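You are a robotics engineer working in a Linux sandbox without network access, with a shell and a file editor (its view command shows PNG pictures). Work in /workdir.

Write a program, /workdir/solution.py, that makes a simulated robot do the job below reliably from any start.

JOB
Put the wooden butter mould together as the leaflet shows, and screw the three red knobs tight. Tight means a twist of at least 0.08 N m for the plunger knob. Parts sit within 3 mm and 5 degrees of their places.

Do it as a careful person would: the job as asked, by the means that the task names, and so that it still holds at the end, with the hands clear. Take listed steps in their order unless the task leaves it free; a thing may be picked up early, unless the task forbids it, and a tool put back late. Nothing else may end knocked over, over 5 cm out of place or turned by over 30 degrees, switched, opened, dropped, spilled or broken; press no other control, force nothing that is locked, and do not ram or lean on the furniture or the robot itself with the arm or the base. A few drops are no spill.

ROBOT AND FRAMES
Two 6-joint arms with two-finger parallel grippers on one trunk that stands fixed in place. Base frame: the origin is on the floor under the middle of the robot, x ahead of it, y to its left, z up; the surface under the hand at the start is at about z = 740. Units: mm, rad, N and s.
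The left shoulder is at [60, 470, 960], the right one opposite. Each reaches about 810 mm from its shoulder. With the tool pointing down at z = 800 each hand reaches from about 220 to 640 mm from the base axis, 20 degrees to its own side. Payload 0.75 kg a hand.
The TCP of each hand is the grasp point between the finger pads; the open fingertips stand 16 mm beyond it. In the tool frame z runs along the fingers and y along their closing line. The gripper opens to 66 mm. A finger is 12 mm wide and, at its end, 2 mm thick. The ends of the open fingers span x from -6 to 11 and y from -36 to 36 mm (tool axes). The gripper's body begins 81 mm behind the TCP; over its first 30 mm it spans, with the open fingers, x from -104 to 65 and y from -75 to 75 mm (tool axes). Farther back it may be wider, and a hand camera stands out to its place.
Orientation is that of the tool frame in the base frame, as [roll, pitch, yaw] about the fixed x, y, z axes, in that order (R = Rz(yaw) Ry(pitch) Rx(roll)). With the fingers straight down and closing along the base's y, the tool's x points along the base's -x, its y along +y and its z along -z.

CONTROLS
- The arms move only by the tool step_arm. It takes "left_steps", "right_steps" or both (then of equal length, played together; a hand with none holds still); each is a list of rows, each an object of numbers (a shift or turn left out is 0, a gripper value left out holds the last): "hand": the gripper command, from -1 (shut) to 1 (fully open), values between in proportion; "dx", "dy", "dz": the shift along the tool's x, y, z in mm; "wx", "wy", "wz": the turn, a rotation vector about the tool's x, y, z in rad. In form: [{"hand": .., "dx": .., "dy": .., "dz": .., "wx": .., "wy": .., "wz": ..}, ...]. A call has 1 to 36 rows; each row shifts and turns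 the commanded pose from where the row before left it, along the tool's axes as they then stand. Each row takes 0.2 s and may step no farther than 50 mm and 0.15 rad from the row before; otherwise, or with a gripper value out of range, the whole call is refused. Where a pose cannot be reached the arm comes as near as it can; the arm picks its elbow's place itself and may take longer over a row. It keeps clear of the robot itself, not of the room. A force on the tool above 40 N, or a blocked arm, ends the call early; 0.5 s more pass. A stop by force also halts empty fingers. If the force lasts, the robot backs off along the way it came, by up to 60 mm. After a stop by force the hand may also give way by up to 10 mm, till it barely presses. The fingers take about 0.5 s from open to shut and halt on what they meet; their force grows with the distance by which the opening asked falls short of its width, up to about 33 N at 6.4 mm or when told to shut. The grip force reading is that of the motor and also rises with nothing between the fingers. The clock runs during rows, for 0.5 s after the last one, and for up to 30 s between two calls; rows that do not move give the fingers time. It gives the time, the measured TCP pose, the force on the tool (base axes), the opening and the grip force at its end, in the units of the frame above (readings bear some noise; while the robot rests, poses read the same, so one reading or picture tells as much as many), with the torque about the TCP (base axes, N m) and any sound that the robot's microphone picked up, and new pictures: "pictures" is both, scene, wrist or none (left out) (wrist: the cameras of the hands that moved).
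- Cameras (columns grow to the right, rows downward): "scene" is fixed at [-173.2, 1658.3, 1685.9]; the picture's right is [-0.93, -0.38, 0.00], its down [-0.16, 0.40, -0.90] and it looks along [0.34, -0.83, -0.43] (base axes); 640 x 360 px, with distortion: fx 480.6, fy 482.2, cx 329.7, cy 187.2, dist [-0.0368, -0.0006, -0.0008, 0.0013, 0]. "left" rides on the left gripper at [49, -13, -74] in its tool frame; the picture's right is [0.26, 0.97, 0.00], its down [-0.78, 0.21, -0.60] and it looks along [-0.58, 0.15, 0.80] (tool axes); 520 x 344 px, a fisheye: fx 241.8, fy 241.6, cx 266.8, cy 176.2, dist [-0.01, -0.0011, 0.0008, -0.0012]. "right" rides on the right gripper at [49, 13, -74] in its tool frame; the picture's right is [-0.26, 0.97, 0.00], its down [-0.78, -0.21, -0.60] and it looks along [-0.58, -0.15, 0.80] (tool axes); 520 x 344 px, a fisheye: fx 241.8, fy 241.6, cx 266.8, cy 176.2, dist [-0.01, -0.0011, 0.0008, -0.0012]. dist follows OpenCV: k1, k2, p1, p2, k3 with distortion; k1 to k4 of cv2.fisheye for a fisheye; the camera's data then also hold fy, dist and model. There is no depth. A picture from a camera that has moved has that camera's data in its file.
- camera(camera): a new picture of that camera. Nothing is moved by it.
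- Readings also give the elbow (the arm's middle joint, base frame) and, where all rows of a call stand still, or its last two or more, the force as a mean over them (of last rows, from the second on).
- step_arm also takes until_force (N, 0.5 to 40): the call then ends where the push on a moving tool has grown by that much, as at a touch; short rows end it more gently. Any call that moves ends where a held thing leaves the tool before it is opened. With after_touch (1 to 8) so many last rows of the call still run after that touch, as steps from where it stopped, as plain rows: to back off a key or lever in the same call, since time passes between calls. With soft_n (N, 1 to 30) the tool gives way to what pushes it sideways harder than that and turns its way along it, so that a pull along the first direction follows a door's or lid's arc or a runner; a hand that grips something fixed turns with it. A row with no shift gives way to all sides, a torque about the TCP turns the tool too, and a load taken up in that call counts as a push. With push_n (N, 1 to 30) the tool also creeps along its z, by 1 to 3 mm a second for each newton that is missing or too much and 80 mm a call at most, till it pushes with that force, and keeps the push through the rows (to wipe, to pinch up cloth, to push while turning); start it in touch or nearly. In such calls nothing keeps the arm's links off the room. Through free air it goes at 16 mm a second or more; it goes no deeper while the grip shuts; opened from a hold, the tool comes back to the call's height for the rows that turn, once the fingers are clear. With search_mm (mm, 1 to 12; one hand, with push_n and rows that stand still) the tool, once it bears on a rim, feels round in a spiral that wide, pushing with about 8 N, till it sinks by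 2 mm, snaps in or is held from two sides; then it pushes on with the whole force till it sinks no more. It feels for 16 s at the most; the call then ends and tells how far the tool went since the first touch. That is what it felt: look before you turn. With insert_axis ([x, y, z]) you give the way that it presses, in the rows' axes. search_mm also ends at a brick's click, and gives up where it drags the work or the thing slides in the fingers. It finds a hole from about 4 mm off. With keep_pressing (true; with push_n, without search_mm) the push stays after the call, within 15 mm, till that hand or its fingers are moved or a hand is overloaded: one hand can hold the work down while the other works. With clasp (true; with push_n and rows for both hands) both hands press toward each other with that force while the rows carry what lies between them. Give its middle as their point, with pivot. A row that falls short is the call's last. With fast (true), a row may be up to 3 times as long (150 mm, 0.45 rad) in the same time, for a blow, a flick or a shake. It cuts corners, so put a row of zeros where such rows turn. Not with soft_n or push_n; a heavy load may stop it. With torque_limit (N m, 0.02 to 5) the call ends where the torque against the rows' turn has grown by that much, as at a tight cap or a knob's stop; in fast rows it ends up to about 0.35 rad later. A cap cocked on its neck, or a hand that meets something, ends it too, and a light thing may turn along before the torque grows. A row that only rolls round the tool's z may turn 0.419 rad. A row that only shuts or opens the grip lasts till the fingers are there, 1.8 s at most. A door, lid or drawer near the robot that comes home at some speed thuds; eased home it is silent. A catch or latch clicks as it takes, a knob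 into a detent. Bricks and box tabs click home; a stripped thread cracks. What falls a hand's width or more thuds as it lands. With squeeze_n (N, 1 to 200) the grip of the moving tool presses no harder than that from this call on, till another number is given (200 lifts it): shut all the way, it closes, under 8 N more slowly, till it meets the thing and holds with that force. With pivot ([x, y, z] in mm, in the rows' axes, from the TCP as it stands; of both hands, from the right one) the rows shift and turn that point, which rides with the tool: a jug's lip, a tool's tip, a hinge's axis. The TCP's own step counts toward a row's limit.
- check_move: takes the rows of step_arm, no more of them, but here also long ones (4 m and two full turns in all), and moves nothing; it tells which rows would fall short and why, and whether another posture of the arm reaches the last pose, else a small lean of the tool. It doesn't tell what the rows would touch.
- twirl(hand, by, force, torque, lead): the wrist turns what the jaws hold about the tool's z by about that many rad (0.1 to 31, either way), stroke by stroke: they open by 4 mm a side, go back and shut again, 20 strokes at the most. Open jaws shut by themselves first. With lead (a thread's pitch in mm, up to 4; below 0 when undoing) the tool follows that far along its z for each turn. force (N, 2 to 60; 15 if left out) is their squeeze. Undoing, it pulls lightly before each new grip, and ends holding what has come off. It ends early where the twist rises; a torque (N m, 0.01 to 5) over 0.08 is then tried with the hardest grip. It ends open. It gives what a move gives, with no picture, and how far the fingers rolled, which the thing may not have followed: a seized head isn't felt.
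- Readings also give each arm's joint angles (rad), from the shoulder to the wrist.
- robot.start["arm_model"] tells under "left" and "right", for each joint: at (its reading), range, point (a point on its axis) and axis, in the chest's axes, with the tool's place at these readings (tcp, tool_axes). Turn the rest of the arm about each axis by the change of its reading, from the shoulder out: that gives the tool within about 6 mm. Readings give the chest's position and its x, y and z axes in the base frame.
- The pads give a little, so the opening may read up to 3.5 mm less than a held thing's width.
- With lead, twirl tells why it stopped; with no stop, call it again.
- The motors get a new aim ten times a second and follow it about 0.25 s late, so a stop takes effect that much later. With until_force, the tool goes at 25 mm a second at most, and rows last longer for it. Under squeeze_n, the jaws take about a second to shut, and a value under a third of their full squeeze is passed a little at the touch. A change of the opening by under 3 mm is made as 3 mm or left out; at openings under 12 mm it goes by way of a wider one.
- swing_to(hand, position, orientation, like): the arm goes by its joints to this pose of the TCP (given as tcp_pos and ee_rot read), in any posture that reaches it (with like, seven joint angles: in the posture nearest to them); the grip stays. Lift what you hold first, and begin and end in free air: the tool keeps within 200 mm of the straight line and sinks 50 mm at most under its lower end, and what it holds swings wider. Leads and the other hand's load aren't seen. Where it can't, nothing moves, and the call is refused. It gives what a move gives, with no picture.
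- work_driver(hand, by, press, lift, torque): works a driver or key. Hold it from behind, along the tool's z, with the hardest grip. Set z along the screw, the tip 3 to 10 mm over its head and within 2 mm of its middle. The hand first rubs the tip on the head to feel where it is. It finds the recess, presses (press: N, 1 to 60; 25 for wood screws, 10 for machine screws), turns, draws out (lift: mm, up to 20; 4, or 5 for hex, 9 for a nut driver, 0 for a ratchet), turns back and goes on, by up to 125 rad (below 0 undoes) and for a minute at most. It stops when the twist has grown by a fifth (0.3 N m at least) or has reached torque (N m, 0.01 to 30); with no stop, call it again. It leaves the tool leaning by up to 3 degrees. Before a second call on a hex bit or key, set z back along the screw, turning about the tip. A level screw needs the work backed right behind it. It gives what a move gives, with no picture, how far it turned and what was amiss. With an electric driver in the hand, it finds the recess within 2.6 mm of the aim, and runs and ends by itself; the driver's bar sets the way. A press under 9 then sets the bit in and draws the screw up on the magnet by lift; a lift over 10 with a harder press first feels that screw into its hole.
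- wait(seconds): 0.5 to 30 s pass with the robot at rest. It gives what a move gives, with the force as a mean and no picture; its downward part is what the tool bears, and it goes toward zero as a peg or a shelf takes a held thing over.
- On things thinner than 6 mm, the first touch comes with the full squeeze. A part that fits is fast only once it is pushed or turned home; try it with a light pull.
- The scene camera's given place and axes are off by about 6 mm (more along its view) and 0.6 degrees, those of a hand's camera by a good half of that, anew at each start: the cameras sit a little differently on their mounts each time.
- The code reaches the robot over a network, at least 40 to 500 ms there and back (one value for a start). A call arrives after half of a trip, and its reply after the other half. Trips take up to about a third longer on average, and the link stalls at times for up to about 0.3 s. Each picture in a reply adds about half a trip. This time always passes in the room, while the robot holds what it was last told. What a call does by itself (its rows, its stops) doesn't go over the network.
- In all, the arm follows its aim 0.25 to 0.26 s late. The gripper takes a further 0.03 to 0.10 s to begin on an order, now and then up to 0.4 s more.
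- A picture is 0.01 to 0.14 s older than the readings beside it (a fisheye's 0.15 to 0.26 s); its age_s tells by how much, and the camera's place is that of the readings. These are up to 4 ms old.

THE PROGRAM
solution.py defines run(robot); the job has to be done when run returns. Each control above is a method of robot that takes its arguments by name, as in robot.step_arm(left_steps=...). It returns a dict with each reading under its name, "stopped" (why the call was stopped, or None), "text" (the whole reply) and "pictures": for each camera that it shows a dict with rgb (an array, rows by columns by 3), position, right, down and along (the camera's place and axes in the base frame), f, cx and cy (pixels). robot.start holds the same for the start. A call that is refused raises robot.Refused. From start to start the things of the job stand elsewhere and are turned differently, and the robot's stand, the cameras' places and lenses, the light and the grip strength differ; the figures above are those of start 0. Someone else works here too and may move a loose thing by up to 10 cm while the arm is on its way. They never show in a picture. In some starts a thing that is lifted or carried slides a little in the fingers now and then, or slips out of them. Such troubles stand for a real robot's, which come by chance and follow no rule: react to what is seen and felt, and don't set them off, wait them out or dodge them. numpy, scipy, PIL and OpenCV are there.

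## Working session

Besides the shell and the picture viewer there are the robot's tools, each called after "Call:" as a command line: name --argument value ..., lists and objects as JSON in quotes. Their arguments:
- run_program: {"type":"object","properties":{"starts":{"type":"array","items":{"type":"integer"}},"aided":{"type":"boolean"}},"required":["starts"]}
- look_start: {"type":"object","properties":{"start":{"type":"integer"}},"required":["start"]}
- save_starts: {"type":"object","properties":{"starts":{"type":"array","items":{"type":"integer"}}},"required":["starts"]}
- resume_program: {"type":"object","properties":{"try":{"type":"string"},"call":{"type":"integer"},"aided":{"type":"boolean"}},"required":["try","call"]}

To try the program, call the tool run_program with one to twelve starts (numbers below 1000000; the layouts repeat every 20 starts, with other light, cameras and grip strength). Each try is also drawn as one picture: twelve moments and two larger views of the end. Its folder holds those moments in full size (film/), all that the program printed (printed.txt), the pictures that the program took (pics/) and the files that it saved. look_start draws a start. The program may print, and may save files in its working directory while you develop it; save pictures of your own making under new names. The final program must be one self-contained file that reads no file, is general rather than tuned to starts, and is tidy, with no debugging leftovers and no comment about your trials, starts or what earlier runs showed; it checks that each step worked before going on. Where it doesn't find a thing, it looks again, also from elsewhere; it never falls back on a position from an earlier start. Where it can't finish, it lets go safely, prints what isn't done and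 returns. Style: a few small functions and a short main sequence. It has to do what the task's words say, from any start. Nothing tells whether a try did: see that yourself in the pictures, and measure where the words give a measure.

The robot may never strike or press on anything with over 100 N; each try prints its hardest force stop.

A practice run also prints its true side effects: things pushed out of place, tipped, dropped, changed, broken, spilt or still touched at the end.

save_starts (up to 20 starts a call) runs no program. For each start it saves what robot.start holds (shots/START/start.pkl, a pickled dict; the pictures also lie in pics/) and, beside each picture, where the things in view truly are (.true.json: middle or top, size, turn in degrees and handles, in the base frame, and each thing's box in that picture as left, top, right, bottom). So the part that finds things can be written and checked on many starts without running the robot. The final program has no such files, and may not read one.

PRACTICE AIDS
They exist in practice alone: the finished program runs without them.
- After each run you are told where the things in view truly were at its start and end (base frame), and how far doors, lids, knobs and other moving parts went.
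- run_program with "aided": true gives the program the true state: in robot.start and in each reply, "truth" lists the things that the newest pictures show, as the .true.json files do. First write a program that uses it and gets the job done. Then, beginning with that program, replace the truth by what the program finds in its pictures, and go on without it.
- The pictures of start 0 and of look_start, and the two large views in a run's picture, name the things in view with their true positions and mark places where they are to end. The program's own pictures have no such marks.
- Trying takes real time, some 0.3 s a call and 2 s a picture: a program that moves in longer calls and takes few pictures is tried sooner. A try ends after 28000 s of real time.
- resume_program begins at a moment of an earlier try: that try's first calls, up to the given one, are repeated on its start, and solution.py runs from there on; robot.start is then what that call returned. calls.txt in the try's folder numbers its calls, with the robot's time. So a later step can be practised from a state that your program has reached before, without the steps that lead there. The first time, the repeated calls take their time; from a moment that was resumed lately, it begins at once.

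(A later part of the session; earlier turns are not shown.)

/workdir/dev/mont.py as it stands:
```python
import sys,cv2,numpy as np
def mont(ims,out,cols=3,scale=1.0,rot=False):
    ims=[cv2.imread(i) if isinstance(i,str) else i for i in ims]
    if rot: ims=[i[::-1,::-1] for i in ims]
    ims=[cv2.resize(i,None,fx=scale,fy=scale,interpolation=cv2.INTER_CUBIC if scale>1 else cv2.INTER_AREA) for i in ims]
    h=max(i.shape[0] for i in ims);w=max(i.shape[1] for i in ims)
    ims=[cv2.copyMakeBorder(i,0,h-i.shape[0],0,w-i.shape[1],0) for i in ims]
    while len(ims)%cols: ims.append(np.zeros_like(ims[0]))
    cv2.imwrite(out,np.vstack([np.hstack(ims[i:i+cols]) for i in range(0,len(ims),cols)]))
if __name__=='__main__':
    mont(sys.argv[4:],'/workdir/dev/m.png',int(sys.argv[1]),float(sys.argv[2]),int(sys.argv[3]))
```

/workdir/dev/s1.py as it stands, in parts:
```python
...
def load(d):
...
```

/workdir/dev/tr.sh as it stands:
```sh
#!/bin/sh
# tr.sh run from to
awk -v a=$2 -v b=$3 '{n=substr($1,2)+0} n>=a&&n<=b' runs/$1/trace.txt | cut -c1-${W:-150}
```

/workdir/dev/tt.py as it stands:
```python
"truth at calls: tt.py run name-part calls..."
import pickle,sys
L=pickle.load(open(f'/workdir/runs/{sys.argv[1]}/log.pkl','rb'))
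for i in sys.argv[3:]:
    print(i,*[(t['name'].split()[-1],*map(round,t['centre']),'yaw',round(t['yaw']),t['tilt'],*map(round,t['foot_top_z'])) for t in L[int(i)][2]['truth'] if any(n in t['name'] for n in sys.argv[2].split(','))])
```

```bash
cd /workdir; python3 dev/tt.py 021_start27 knob,butter 720 729 730 734 880 888 889 964 965 969 | sed "s/'//g; s/, / /g; s/plunger/P/g"; dev/tr.sh 021_start27 716 734 | sed 's/  */ /g' | cut -c1-110; ls runs/021_start27/ov_07[0-3]*; python3 dev/mont.py 2 .7 0 runs/021_start27/ov_0720.jpg runs/021_start27/ov_0880.jpg runs/021_start27/ov_0957.jpg runs/021_start27/ov_0575.jpg
```

```text
720 (P 280 -13 808 yaw -3 0 763 852) (P 277 -74 808 yaw -6 0 763 852) (P 282 49 808 yaw -92 0 763 852) (knob 663 -277 753 yaw -9 0 740 766) (knob 284 49 878 yaw -117 1 865 891) (knob 277 -74 855 yaw 56 0 842 868)
729 (P 280 -13 808 yaw -3 0 763 852) (P 277 -74 808 yaw -6 0 763 852) (P 283 49 807 yaw -92 0 763 852) (knob 663 -277 753 yaw -9 0 740 766) (knob 285 52 865 yaw -117 2 851 879) (knob 277 -74 855 yaw 56 0 842 868)
730 (P 280 -10 808 yaw -3 1 763 853) (P 277 -72 808 yaw -5 2 763 854) (P 284 52 809 yaw -93 3 763 855) (knob 663 -277 753 yaw -9 0 740 766) (knob 287 46 866 yaw 106 10 849 882) (knob 278 -70 856 yaw 57 2 842 870)
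734 (P 280 -11 808 yaw -3 0 763 852) (P 277 -73 808 yaw -5 0 763 852) (P 283 50 808 yaw -93 0 763 852) (knob 663 -277 753 yaw -9 0 740 766) (knob 592 -20 755 yaw -146 90 736 775) (knob 277 -73 855 yaw 57 0 842 868)
880 (P 280 -11 808 yaw -3 0 763 852) (P 277 -73 808 yaw -5 0 763 852) (P 283 50 808 yaw -93 0 763 852) (knob 663 -277 753 yaw -9 0 740 766) (knob 281 52 876 yaw -17 1 862 889)
888 (P 280 -11 808 yaw -3 0 763 852) (P 277 -73 808 yaw -5 0 763 852) (P 284 50 808 yaw -93 0 763 852) (knob 663 -277 753 yaw -9 0 740 766) (knob 286 49 865 yaw -17 2 852 879)
889 (P 281 -11 808 yaw -3 1 763 853) (P 278 -73 808 yaw -5 0 763 852) (P 286 49 808 yaw -93 2 763 853) (knob 663 -277 753 yaw -9 0 740 766) (knob 281 51 866 yaw -177 2 852 879)
964 (P 281 -11 808 yaw -3 0 763 852) (P 278 -73 808 yaw -5 0 763 852) (P 284 52 808 yaw -92 1 763 853) (knob 284 52 863 yaw 52 1 850 876) (knob 201 61 757 yaw -156 54 732 781) (knob 278 -73 855 yaw 57 0 842 868)
965 (P 281 -11 808 yaw -3 0 763 852) (P 278 -73 808 yaw -5 0 763 852) (P 283 50 808 yaw -95 1 763 853) (knob 282 49 863 yaw -115 1 849 876) (knob 201 61 757 yaw -156 54 732 781) (knob 278 -73 855 yaw 57 0 842 868)
969 (P 281 -11 808 yaw -3 0 763 852) (P 278 -73 808 yaw -5 0 763 852) (P 284 50 808 yaw -95 0 763 852) (knob 284 50 862 yaw -115 0 849 875) (knob 201 61 757 yaw -156 54 732 781) (knob 278 -73 855 yaw 57 0 842 868)
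[716 t912] l [-1.45 0.48 0.4 0.06 -0.44 0.08] Fz 2.9 lead [ 1. -0. -9. 5. 3. -3.]
[716 t912] eased 0.4 in 11 Fz 2.9 [-1.45 0.48 0.4 0.06 -0.44 0.08]
[717 t913] took 30.9 [0.2 0. 0.41 0. 0.15 0. ]
[720 t920] look right []
[720 t920] m knob True [0.64 0.86 3.56] [ 1.06 0.56 -1.19 -1.37 1.84 -0.13]
[720 t920] m base True [0.73 0.63 0.75] [-0.11 0.17 0. -0. 0. -0.12]
[720 t920] m side True [0.75 0.98 1.67] [-1.19 -0.5 0. 0. -0. 0.11]
[720 t920] m side True [0.76 0.6 0.28] [ 0.02 -0.48 -0. -0. -0. 0.14]
[720 t920] m divider True [0.66 0.93 0.68] [-0.21 -0.72 0. -0. 0. -0.3 ]
[720 t920] m divider True [0.75 0.95 1.39] [-0.79 -0.89 0. -0. -0. 0.08]
[720 t920] m end True [0.72 0.88 0.73] [-0.84 0.22 0. 0. 0. 0.1 ]
[720 t920] m yoke True [0.71 0.98 1.81] [-0.05 -0.79 0. -0. 0. 0.33]
[720 t920] m plunger False [0.34 0.5 0.76] [-0. -0. -0. -0. 0. 0.]
[720 t920] m plunger False [0.68 0.25 0.78] [ 0. 0. 0. -0. -0. 0.]
[721 t922] l [-1.14 -0.21 22.08 -1.44 1.03 -0.08] Fz 4.2 lead [ 4. -7. 5. -8. -5. 4.]
[722 t923] l [ 0.85 -0.56 16.21 -1.48 0.49 -0.01] Fz 4.0 lead [ 5. -9. 5. -5. -7. 6.]
[723 t924] l [-0.06 0.22 15.31 -1.37 0.44 0.11] Fz 2.9 lead [ 1. -9. 3. 5. -5. 3.]
[724 t925] l [-2.72 1.16 12.95 -1.19 1.17 0.16] Fz 1.0 lead [ -3. -12. 8. 1. -11. 2.]
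[725 t926] l [-1.08 1.12 11.24 -1.24 0.76 0.2 ] Fz 0.9 lead [ -4. -14. 8. -3. -9. 2.]
[726 t926] l [-0.04 0.66 11.25 -1.25 0.76 0.2 ] Fz 1.8 lead [ -3. -14. 10. -6. -10. 4.]
[727 t927] l [ 0.76 0.33 11.27 -1.33 0.55 -0. ] Fz 5.2 lead [ -2. -14. 12. -6. -12. 2.]
[728 t928] l [ 0.44 0.7 11.26 -1.23 0.63 -0.01] Fz 3.0 lead [ -5. -14. 13. 1. -11. -1.]
[729 t929] l [ 0.59 1.04 10.66 -1.13 0.59 -0.01] Fz 10.3 lead [ -4. -14. 13. -1. -7. 1.]
[729 t929] BLOCKED 10.7 in 9 Fz 10.3 [ 0.59 1.04 10.66 -1.13 0.59 -0.01]
[730 t931] release knob
[734 t936] look right ['knob']
[734 t936] m base True [0.66 0.98 3.34] [-0.82 0.96 0. -0. 0. 0.17]
[734 t936] m side True [0.73 0.93 0.7 ] [-0.31 0.63 -0. 0. 0. -0.19]
[734 t936] m side True [0.72 0.99 1.81] [ 0.86 0.63 0. 0. -0. -0.06]
[734 t936] m divider True [0.72 0.97 0.29] [ 0.08 -0.44 0. 0. -0. -0.06]
[734 t936] m divider True [0.72 0.97 0.11] [ 0.05 -0.06 0. 0. 0. -0.06]
[734 t936] m end True [0.73 0.97 0.49] [-0.08 -0.66 0. 0. 0. 0.07]
[734 t936] m end True [0.71 0.98 0.08] [ 0.18 0.14 0. -0. -0. -0.05]
[734 t936] m yoke True [0.7 0.97 3.39] [ 0.73 -0.81 0. 0. 0. -0.09]
[734 t936] m plunger False [0.23 0.6 0.03] [ 0. 0. 0. -0. -0. -0.]
[734 t936] m plunger False [0.68 0.21 0.7 ] [-0. -0. 0. -0. -0. -0.]
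[734 t936] m knob True [0.67 0.98 1.04] [ 0.26 -0.33 -3.91 -0. 0. 0. ]
[734 t936] m knob False [0.23 0.03 4.37] [ 0. 0. 0. -0. 0. 0.]
[734 t936] locate knob
runs/021_start27/ov_0700.jpg
runs/021_start27/ov_0705.jpg
runs/021_start27/ov_0720.jpg
runs/021_start27/ov_0734.jpg
runs/021_start27/ov_0738.jpg
```

View /workdir/dev/m.png

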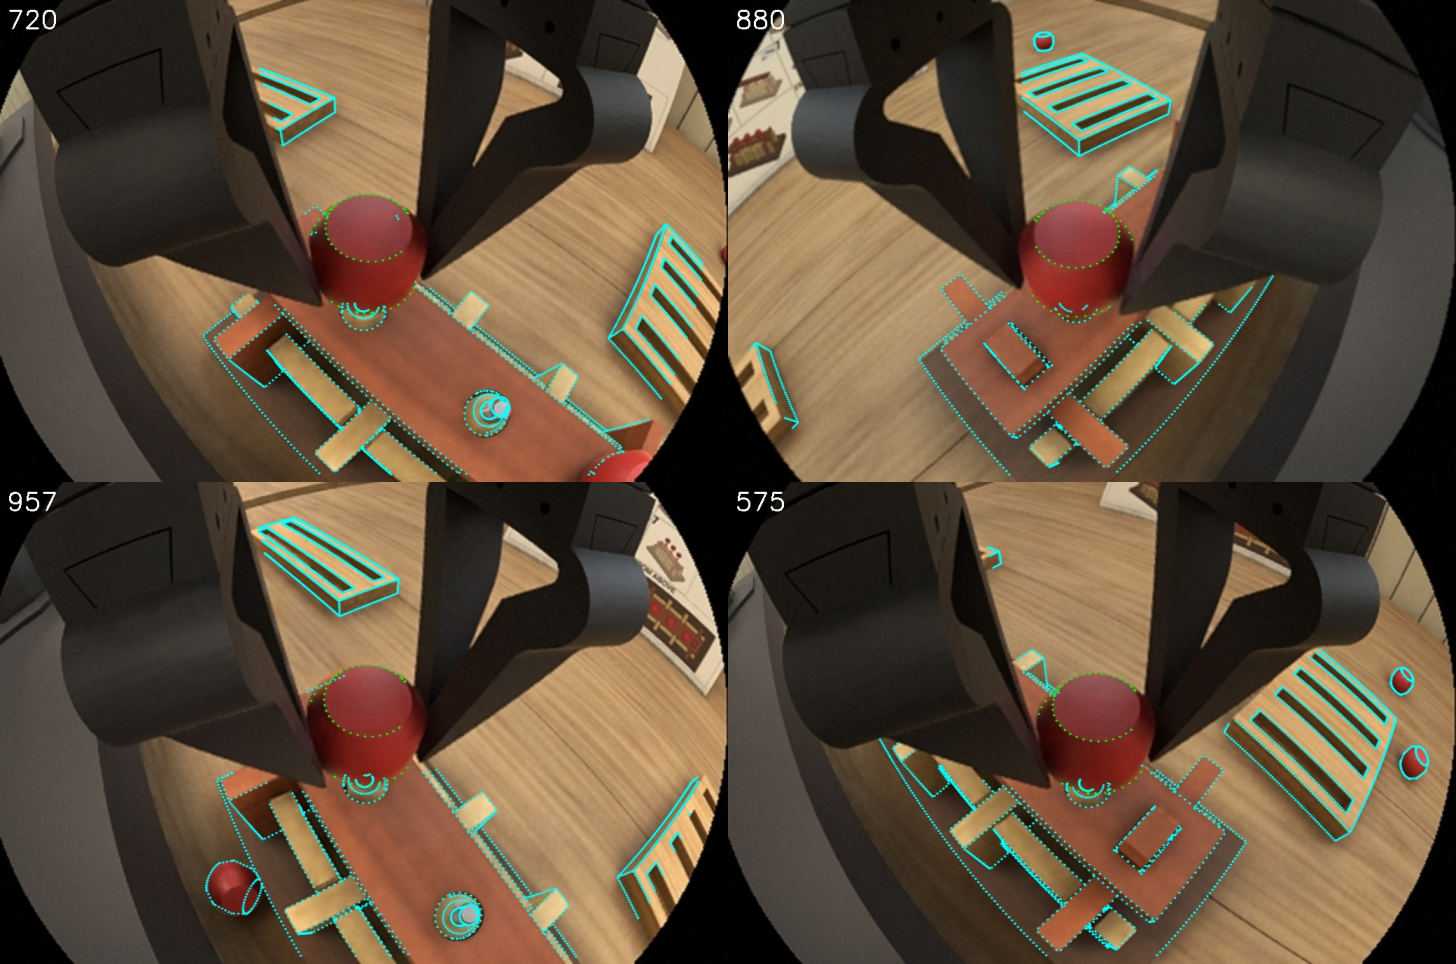

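```bash
cd /workdir; dev/tr.sh 021_start27 969 998 | grep -v ' m [bsde]'| sed 's/  */ /g' | cut -c1-110; python3 - <<'E'
import pickle
L=pickle.load(open('runs/021_start27/log.pkl','rb'))
for i in list(range(596,634))+list(range(980,999)):
    n,k,r=L[i];h='left' if 'left_steps' in k else 'right';rows=k.get(h+'_steps',[{}])
    if len(rows[0])>1: continue
    print(i,list(rows[0]),r[h+'_tcp_pos'],r[h+'_joint angles'][6],r[h+'_opening'],r[h+'_grasp_force'],r[h+'_ft_force'],[(*map(round,t['centre']),round(t['yaw']),t['tilt']) for t in r['truth'] if 'base' in t['name'] or 'knob' in t['name'] and t['centre'][2]>856])
E
```

```text
[969 t1357] look right ['knob']
[969 t1357] m yoke True [0.7 0.98 0.44] [ 0.02 -0.04 0. 0. -0. 0.2 ]
[969 t1357] m plunger False [0.41 0.3 0.13] [-0. 0. 0. -0. -0. -0.]
[969 t1357] m plunger False [0.69 0.24 0.43] [-0. 0. 0. -0. -0. 0.]
[969 t1357] m knob True [0.65 0.98 1.05] [ 0.06 0.43 -3.92 0. 0. -0. ]
[969 t1357] m knob True [0.56 0.98 5.2 ] [1.68 0.03 0.99 0.72 0.21 0.01]
[969 t1357] advance knob
[969 t1357] sits knob False [ -1.41 74.4 -85.73 45.17 97.52 98.02] [-74.39 1.85 -85.73 -75.67 -48.45 8.22]
[969 t1357] sits knob True [ -0.17 -0.83 9.36 -2.24 2.13 -76.28] [ 0.82 -0.21 9.36 -2.88 0.06 13.7 ]
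[973 t1370] look left []
[973 t1370] m yoke True [0.67 0.99 0.88] [-0.01 -0.42 0. -0. 0. -0.14]
[973 t1370] m plunger False [0.63 0.21 0.14] [ 0. -0. 0. -0. -0. 0.]
[973 t1370] m knob True [0.64 0.98 1.38] [ 0.5 -0.92 3.73 0. -0. -0. ]
[974 t1372] l [-5.75 9.81 24.4 1.54 0.21 -0.25] Fz 2.7 lead [ 7. 6. -23. -12. 15. 10.]
[975 t1373] l [-2.66 0.29 21.19 -1.11 -0.64 -0.24] Fz 2.0 lead [ 14. 6. -26. -16. 14. 18.]
[976 t1374] l [-1.03 0.24 18.83 -1.16 -0.67 -0.24] Fz 2.3 lead [ 16. 7. -26. -17. 13. 20.]
[977 t1374] l [ 1.77 -1.01 12.23 -1.36 -0.78 -0.13] Fz 3.0 lead [ 14. 8. -26. -18. 23. 20.]
[978 t1375] l [ 0.72 1. 8.3 -0.78 -0.18 -0.3 ] Fz 1.8 lead [ 10. 6. -28. -14. 26. 12.]
[979 t1376] l [ 0.35 1.67 6.4 -0.48 -0.01 0.1 ] Fz 2.5 lead [ 5. 3. -28. -7. 21. 6.]
[980 t1377] l [-1.33 0.77 6.4 -0.48 -0.01 0.16] Fz 0.7 lead [ 6. 4. -28. -7. 15. 8.]
[981 t1378] l [-0.32 -0.73 6.42 -0.91 -0.3 0.14] Fz 2.1 lead [ 8. 4. -28. -8. 18. 10.]
[982 t1379] l [ 1.07 0.12 5.95 -0.64 -0.68 0.21] Fz 1.9 lead [ 6. 4. -28. -8. 21. 10.]
[983 t1379] l [ 0.23 -0.34 5.95 -0.64 -0.68 0.32] Fz 3.3 lead [ 8. 5. -28. -14. 24. 16.]
[984 t1380] l [-1.68 -0.45 5.94 -0.61 -0.25 -0.2 ] Fz 1.1 lead [ 12. 6. -28. -13. 22. 15.]
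[985 t1381] l [-1.35 -0.06 4.99 -0.51 -0.2 -0.31] Fz 1.0 lead [ 14. 5. -28. -13. 20. 16.]
[986 t1382] l [-0.51 0.39 4.98 -0.5 -0.2 -0.43] Fz 0.6 lead [ 15. 5. -28. -13. 17. 9.]
[987 t1383] l [-0.51 0.37 3.08 -0.4 -0.15 -0.09] Fz 2.0 lead [ 15. 2. -28. -13. 16. 8.]
[988 t1383] l [-0.04 -0.51 3.09 -0.66 -0.28 -0.03] Fz 2.2 lead [ 16. 6. -28. -13. 16. 10.]
[989 t1384] l [ 0.43 -1.39 3.1 -0.91 -0.42 -0.03] Fz 2.0 lead [ 14. 11. -28. -7. 22. 5.]
[990 t1385] l [ 1.91 0.39 -0.24 -0.22 -0.75 0.31] Fz 1.5 lead [ 11. 8. -28. -11. 26. 10.]
[990 t1385] eased -0.2 in 17 Fz 1.5 [ 1.91 0.39 -0.24 -0.22 -0.75 0.31]
[998 t1405] PRINT Trying again: the fingers missed the knob.
605 ['wz'] [279.9, -77.4, 859.3] -2.834 48.1 0.1 [-1.9, -2.5, 1.8] [(280, -12, 751, -93, 0), (278, -74, 862, -96, 0)]
606 ['hand'] [280.1, -77.5, 859.3] -2.845 28.6 16.5 [-1.7, -1.0, 1.1] [(280, -12, 751, -93, 0), (277, -73, 863, -96, 0)]
607 ['wz'] [279.8, -78.6, 858.6] 2.836 28.3 16.2 [0.1, 2.0, 2.0] [(280, -12, 751, -93, 0), (277, -74, 862, -62, 1)]
608 ['hand'] [280.2, -78.7, 858.6] 2.848 48.3 0.0 [-1.6, -2.2, 0.9] [(280, -12, 751, -93, 0), (278, -73, 861, -62, 0)]
609 ['wz'] [279.3, -77.9, 858.6] -2.834 48.3 0.2 [-2.3, -2.2, 2.1] [(280, -12, 751, -93, 0), (278, -74, 861, -62, 0)]
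610 ['hand'] [279.4, -78.2, 858.6] -2.845 27.3 16.2 [-1.5, -2.8, 0.5] [(280, -12, 751, -93, 0), (277, -73, 862, -63, 1)]
611 ['wz'] [279.5, -78.8, 857.8] 2.838 27.3 16.6 [-0.3, 1.2, 1.5] [(280, -12, 751, -93, 0), (277, -73, 861, -28, 1)]
612 ['hand'] [279.4, -78.7, 857.8] 2.843 48.3 0.1 [0.6, 1.3, 2.0] [(280, -12, 751, -93, 0), (278, -74, 860, -28, 0)]
613 ['wz'] [279.0, -78.9, 858.1] -2.834 48.3 0.0 [-1.3, 0.2, 2.0] [(280, -12, 751, -93, 0), (278, -74, 860, -28, 0)]
614 ['hand'] [279.5, -79.2, 858.1] -2.845 27.5 14.7 [-2.4, -3.4, 0.5] [(280, -12, 751, -93, 0), (277, -73, 861, -26, 1)]
615 ['wz'] [279.7, -79.4, 857.6] 2.833 27.5 14.7 [-1.8, -1.1, 1.3] [(280, -12, 751, -93, 0), (277, -74, 860, 9, 1)]
616 ['hand'] [280.0, -78.4, 857.6] 2.84 47.5 0.1 [1.2, 1.4, 1.5] [(280, -12, 751, -93, 0), (277, -74, 859, 9, 0)]
617 ['wz'] [279.6, -78.2, 857.7] -2.833 47.5 0.0 [1.4, 1.9, 2.5] [(280, -12, 751, -93, 0), (278, -74, 859, 10, 0)]
618 ['hand'] [279.5, -78.2, 857.7] -2.841 28.8 17.2 [-0.1, 1.3, 1.4] [(280, -12, 751, -93, 0), (276, -73, 859, 11, 0)]
619 ['wz'] [280.0, -79.2, 857.1] 2.836 27.9 15.1 [-1.7, -3.9, -0.4] [(280, -12, 751, -93, 0), (277, -75, 859, 50, 0)]
620 ['hand'] [279.8, -79.0, 857.1] 2.845 48.1 0.1 [-3.1, -6.5, 0.5] [(280, -12, 751, -93, 0), (277, -74, 858, 51, 0)]
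621 ['wz'] [279.9, -78.7, 857.5] -2.836 48.1 0.1 [-0.7, -1.0, 1.2] [(280, -12, 751, -93, 0), (278, -74, 858, 52, 0)]
622 ['hand'] [279.7, -78.9, 857.5] -2.85 29.4 15.3 [-1.1, -0.9, 0.9] [(280, -12, 751, -93, 0), (277, -74, 859, 52, 0)]
623 ['wz'] [279.7, -79.3, 857.1] 2.841 29.0 15.3 [-0.1, -0.4, 1.4] [(280, -12, 751, -93, 0), (277, -74, 859, 87, 0)]
624 ['hand'] [279.5, -79.2, 857.1] 2.848 48.1 0.0 [-0.2, -2.1, 0.7] [(280, -12, 751, -93, 0), (277, -74, 857, 87, 0)]
625 ['wz'] [278.8, -78.5, 857.1] -2.834 48.1 0.0 [-0.7, -0.1, 1.8] [(280, -12, 751, -93, 0), (278, -74, 857, 88, 0)]
626 ['hand'] [278.9, -78.6, 857.1] -2.845 29.4 16.7 [-0.3, 0.5, 0.7] [(280, -12, 751, -93, 0), (276, -73, 858, 89, 1)]
627 ['wz'] [279.4, -79.8, 856.5] 2.838 29.4 16.9 [-1.4, -1.8, 0.7] [(280, -12, 751, -93, 0), (277, -75, 858, 123, 0)]
628 ['hand'] [279.8, -79.0, 856.4] 2.848 48.3 0.0 [-0.6, -1.6, 1.1] [(280, -12, 751, -93, 0)]
629 ['wz'] [278.8, -79.3, 856.9] -2.834 48.3 0.0 [-3.0, -6.1, 0.4] [(280, -12, 751, -93, 0)]
630 ['hand'] [279.2, -79.0, 856.9] -2.845 29.6 15.2 [-3.6, -4.3, 0.2] [(280, -12, 751, -93, 0)]
631 ['wz'] [282.2, -80.5, 857.1] -1.632 29.4 14.3 [0.7, -2.6, -0.1] [(280, -12, 751, -93, 0)]
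632 ['hand'] [282.7, -79.5, 857.8] -1.648 46.8 0.0 [2.8, 2.3, 1.2] [(280, -12, 751, -93, 0)]
633 ['wz'] [280.0, -79.1, 857.0] -0.115 48.1 0.1 [-0.7, -1.4, -0.1] [(280, -12, 751, -93, 0)]
991 ['wz'] [285.3, 49.8, 855.5] 2.838 47.9 0.6 [-0.3, 0.3, 1.7] [(274, -11, 751, -90, 0), (276, 47, 864, -76, 3)]
992 ['hand'] [281.4, 48.3, 855.1] 2.85 28.1 15.7 [-3.5, 0.2, 3.0] [(274, -11, 751, -90, 0), (281, 49, 864, -74, 4)]
993 ['wz'] [280.4, 47.5, 855.3] -2.838 26.5 13.5 [-2.6, -0.9, 2.1] [(274, -11, 751, -90, 0), (281, 48, 864, -24, 5)]
994 ['hand'] [283.9, 49.7, 855.5] -2.847 48.3 0.1 [-1.5, 1.7, 0.8] [(274, -11, 751, -90, 0), (274, 52, 861, -23, 0)]
995 ['wz'] [287.5, 54.1, 855.6] 2.819 48.5 0.3 [-1.2, 7.9, 11.1] [(269, -53, 751, -86, 0), (264, 7, 861, -178, 0)]
996 ['hand'] [275.7, 50.7, 855.4] 2.84 0.0 3.8 [-6.3, 5.3, 15.3] [(269, -53, 751, -86, 0), (270, 7, 862, -177, 2)]
997 ['hand'] [295.6, 56.5, 856.3] 2.847 64.5 0.1 [2.8, 9.6, 5.9] [(269, -53, 751, -86, 0), (261, 6, 862, -177, 2)]
```

```bash
cd /workdir; wc -l src/*.py
```

```text
   91 src/p1_geometry.py
  158 src/p2_shapes.py
  202 src/p3_arm.py
  183 src/p4_vision.py
  314 src/p5_scene.py
  118 src/p6_plan.py
  236 src/p7_act.py
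  228 src/p8_job.py
 1530 total
```

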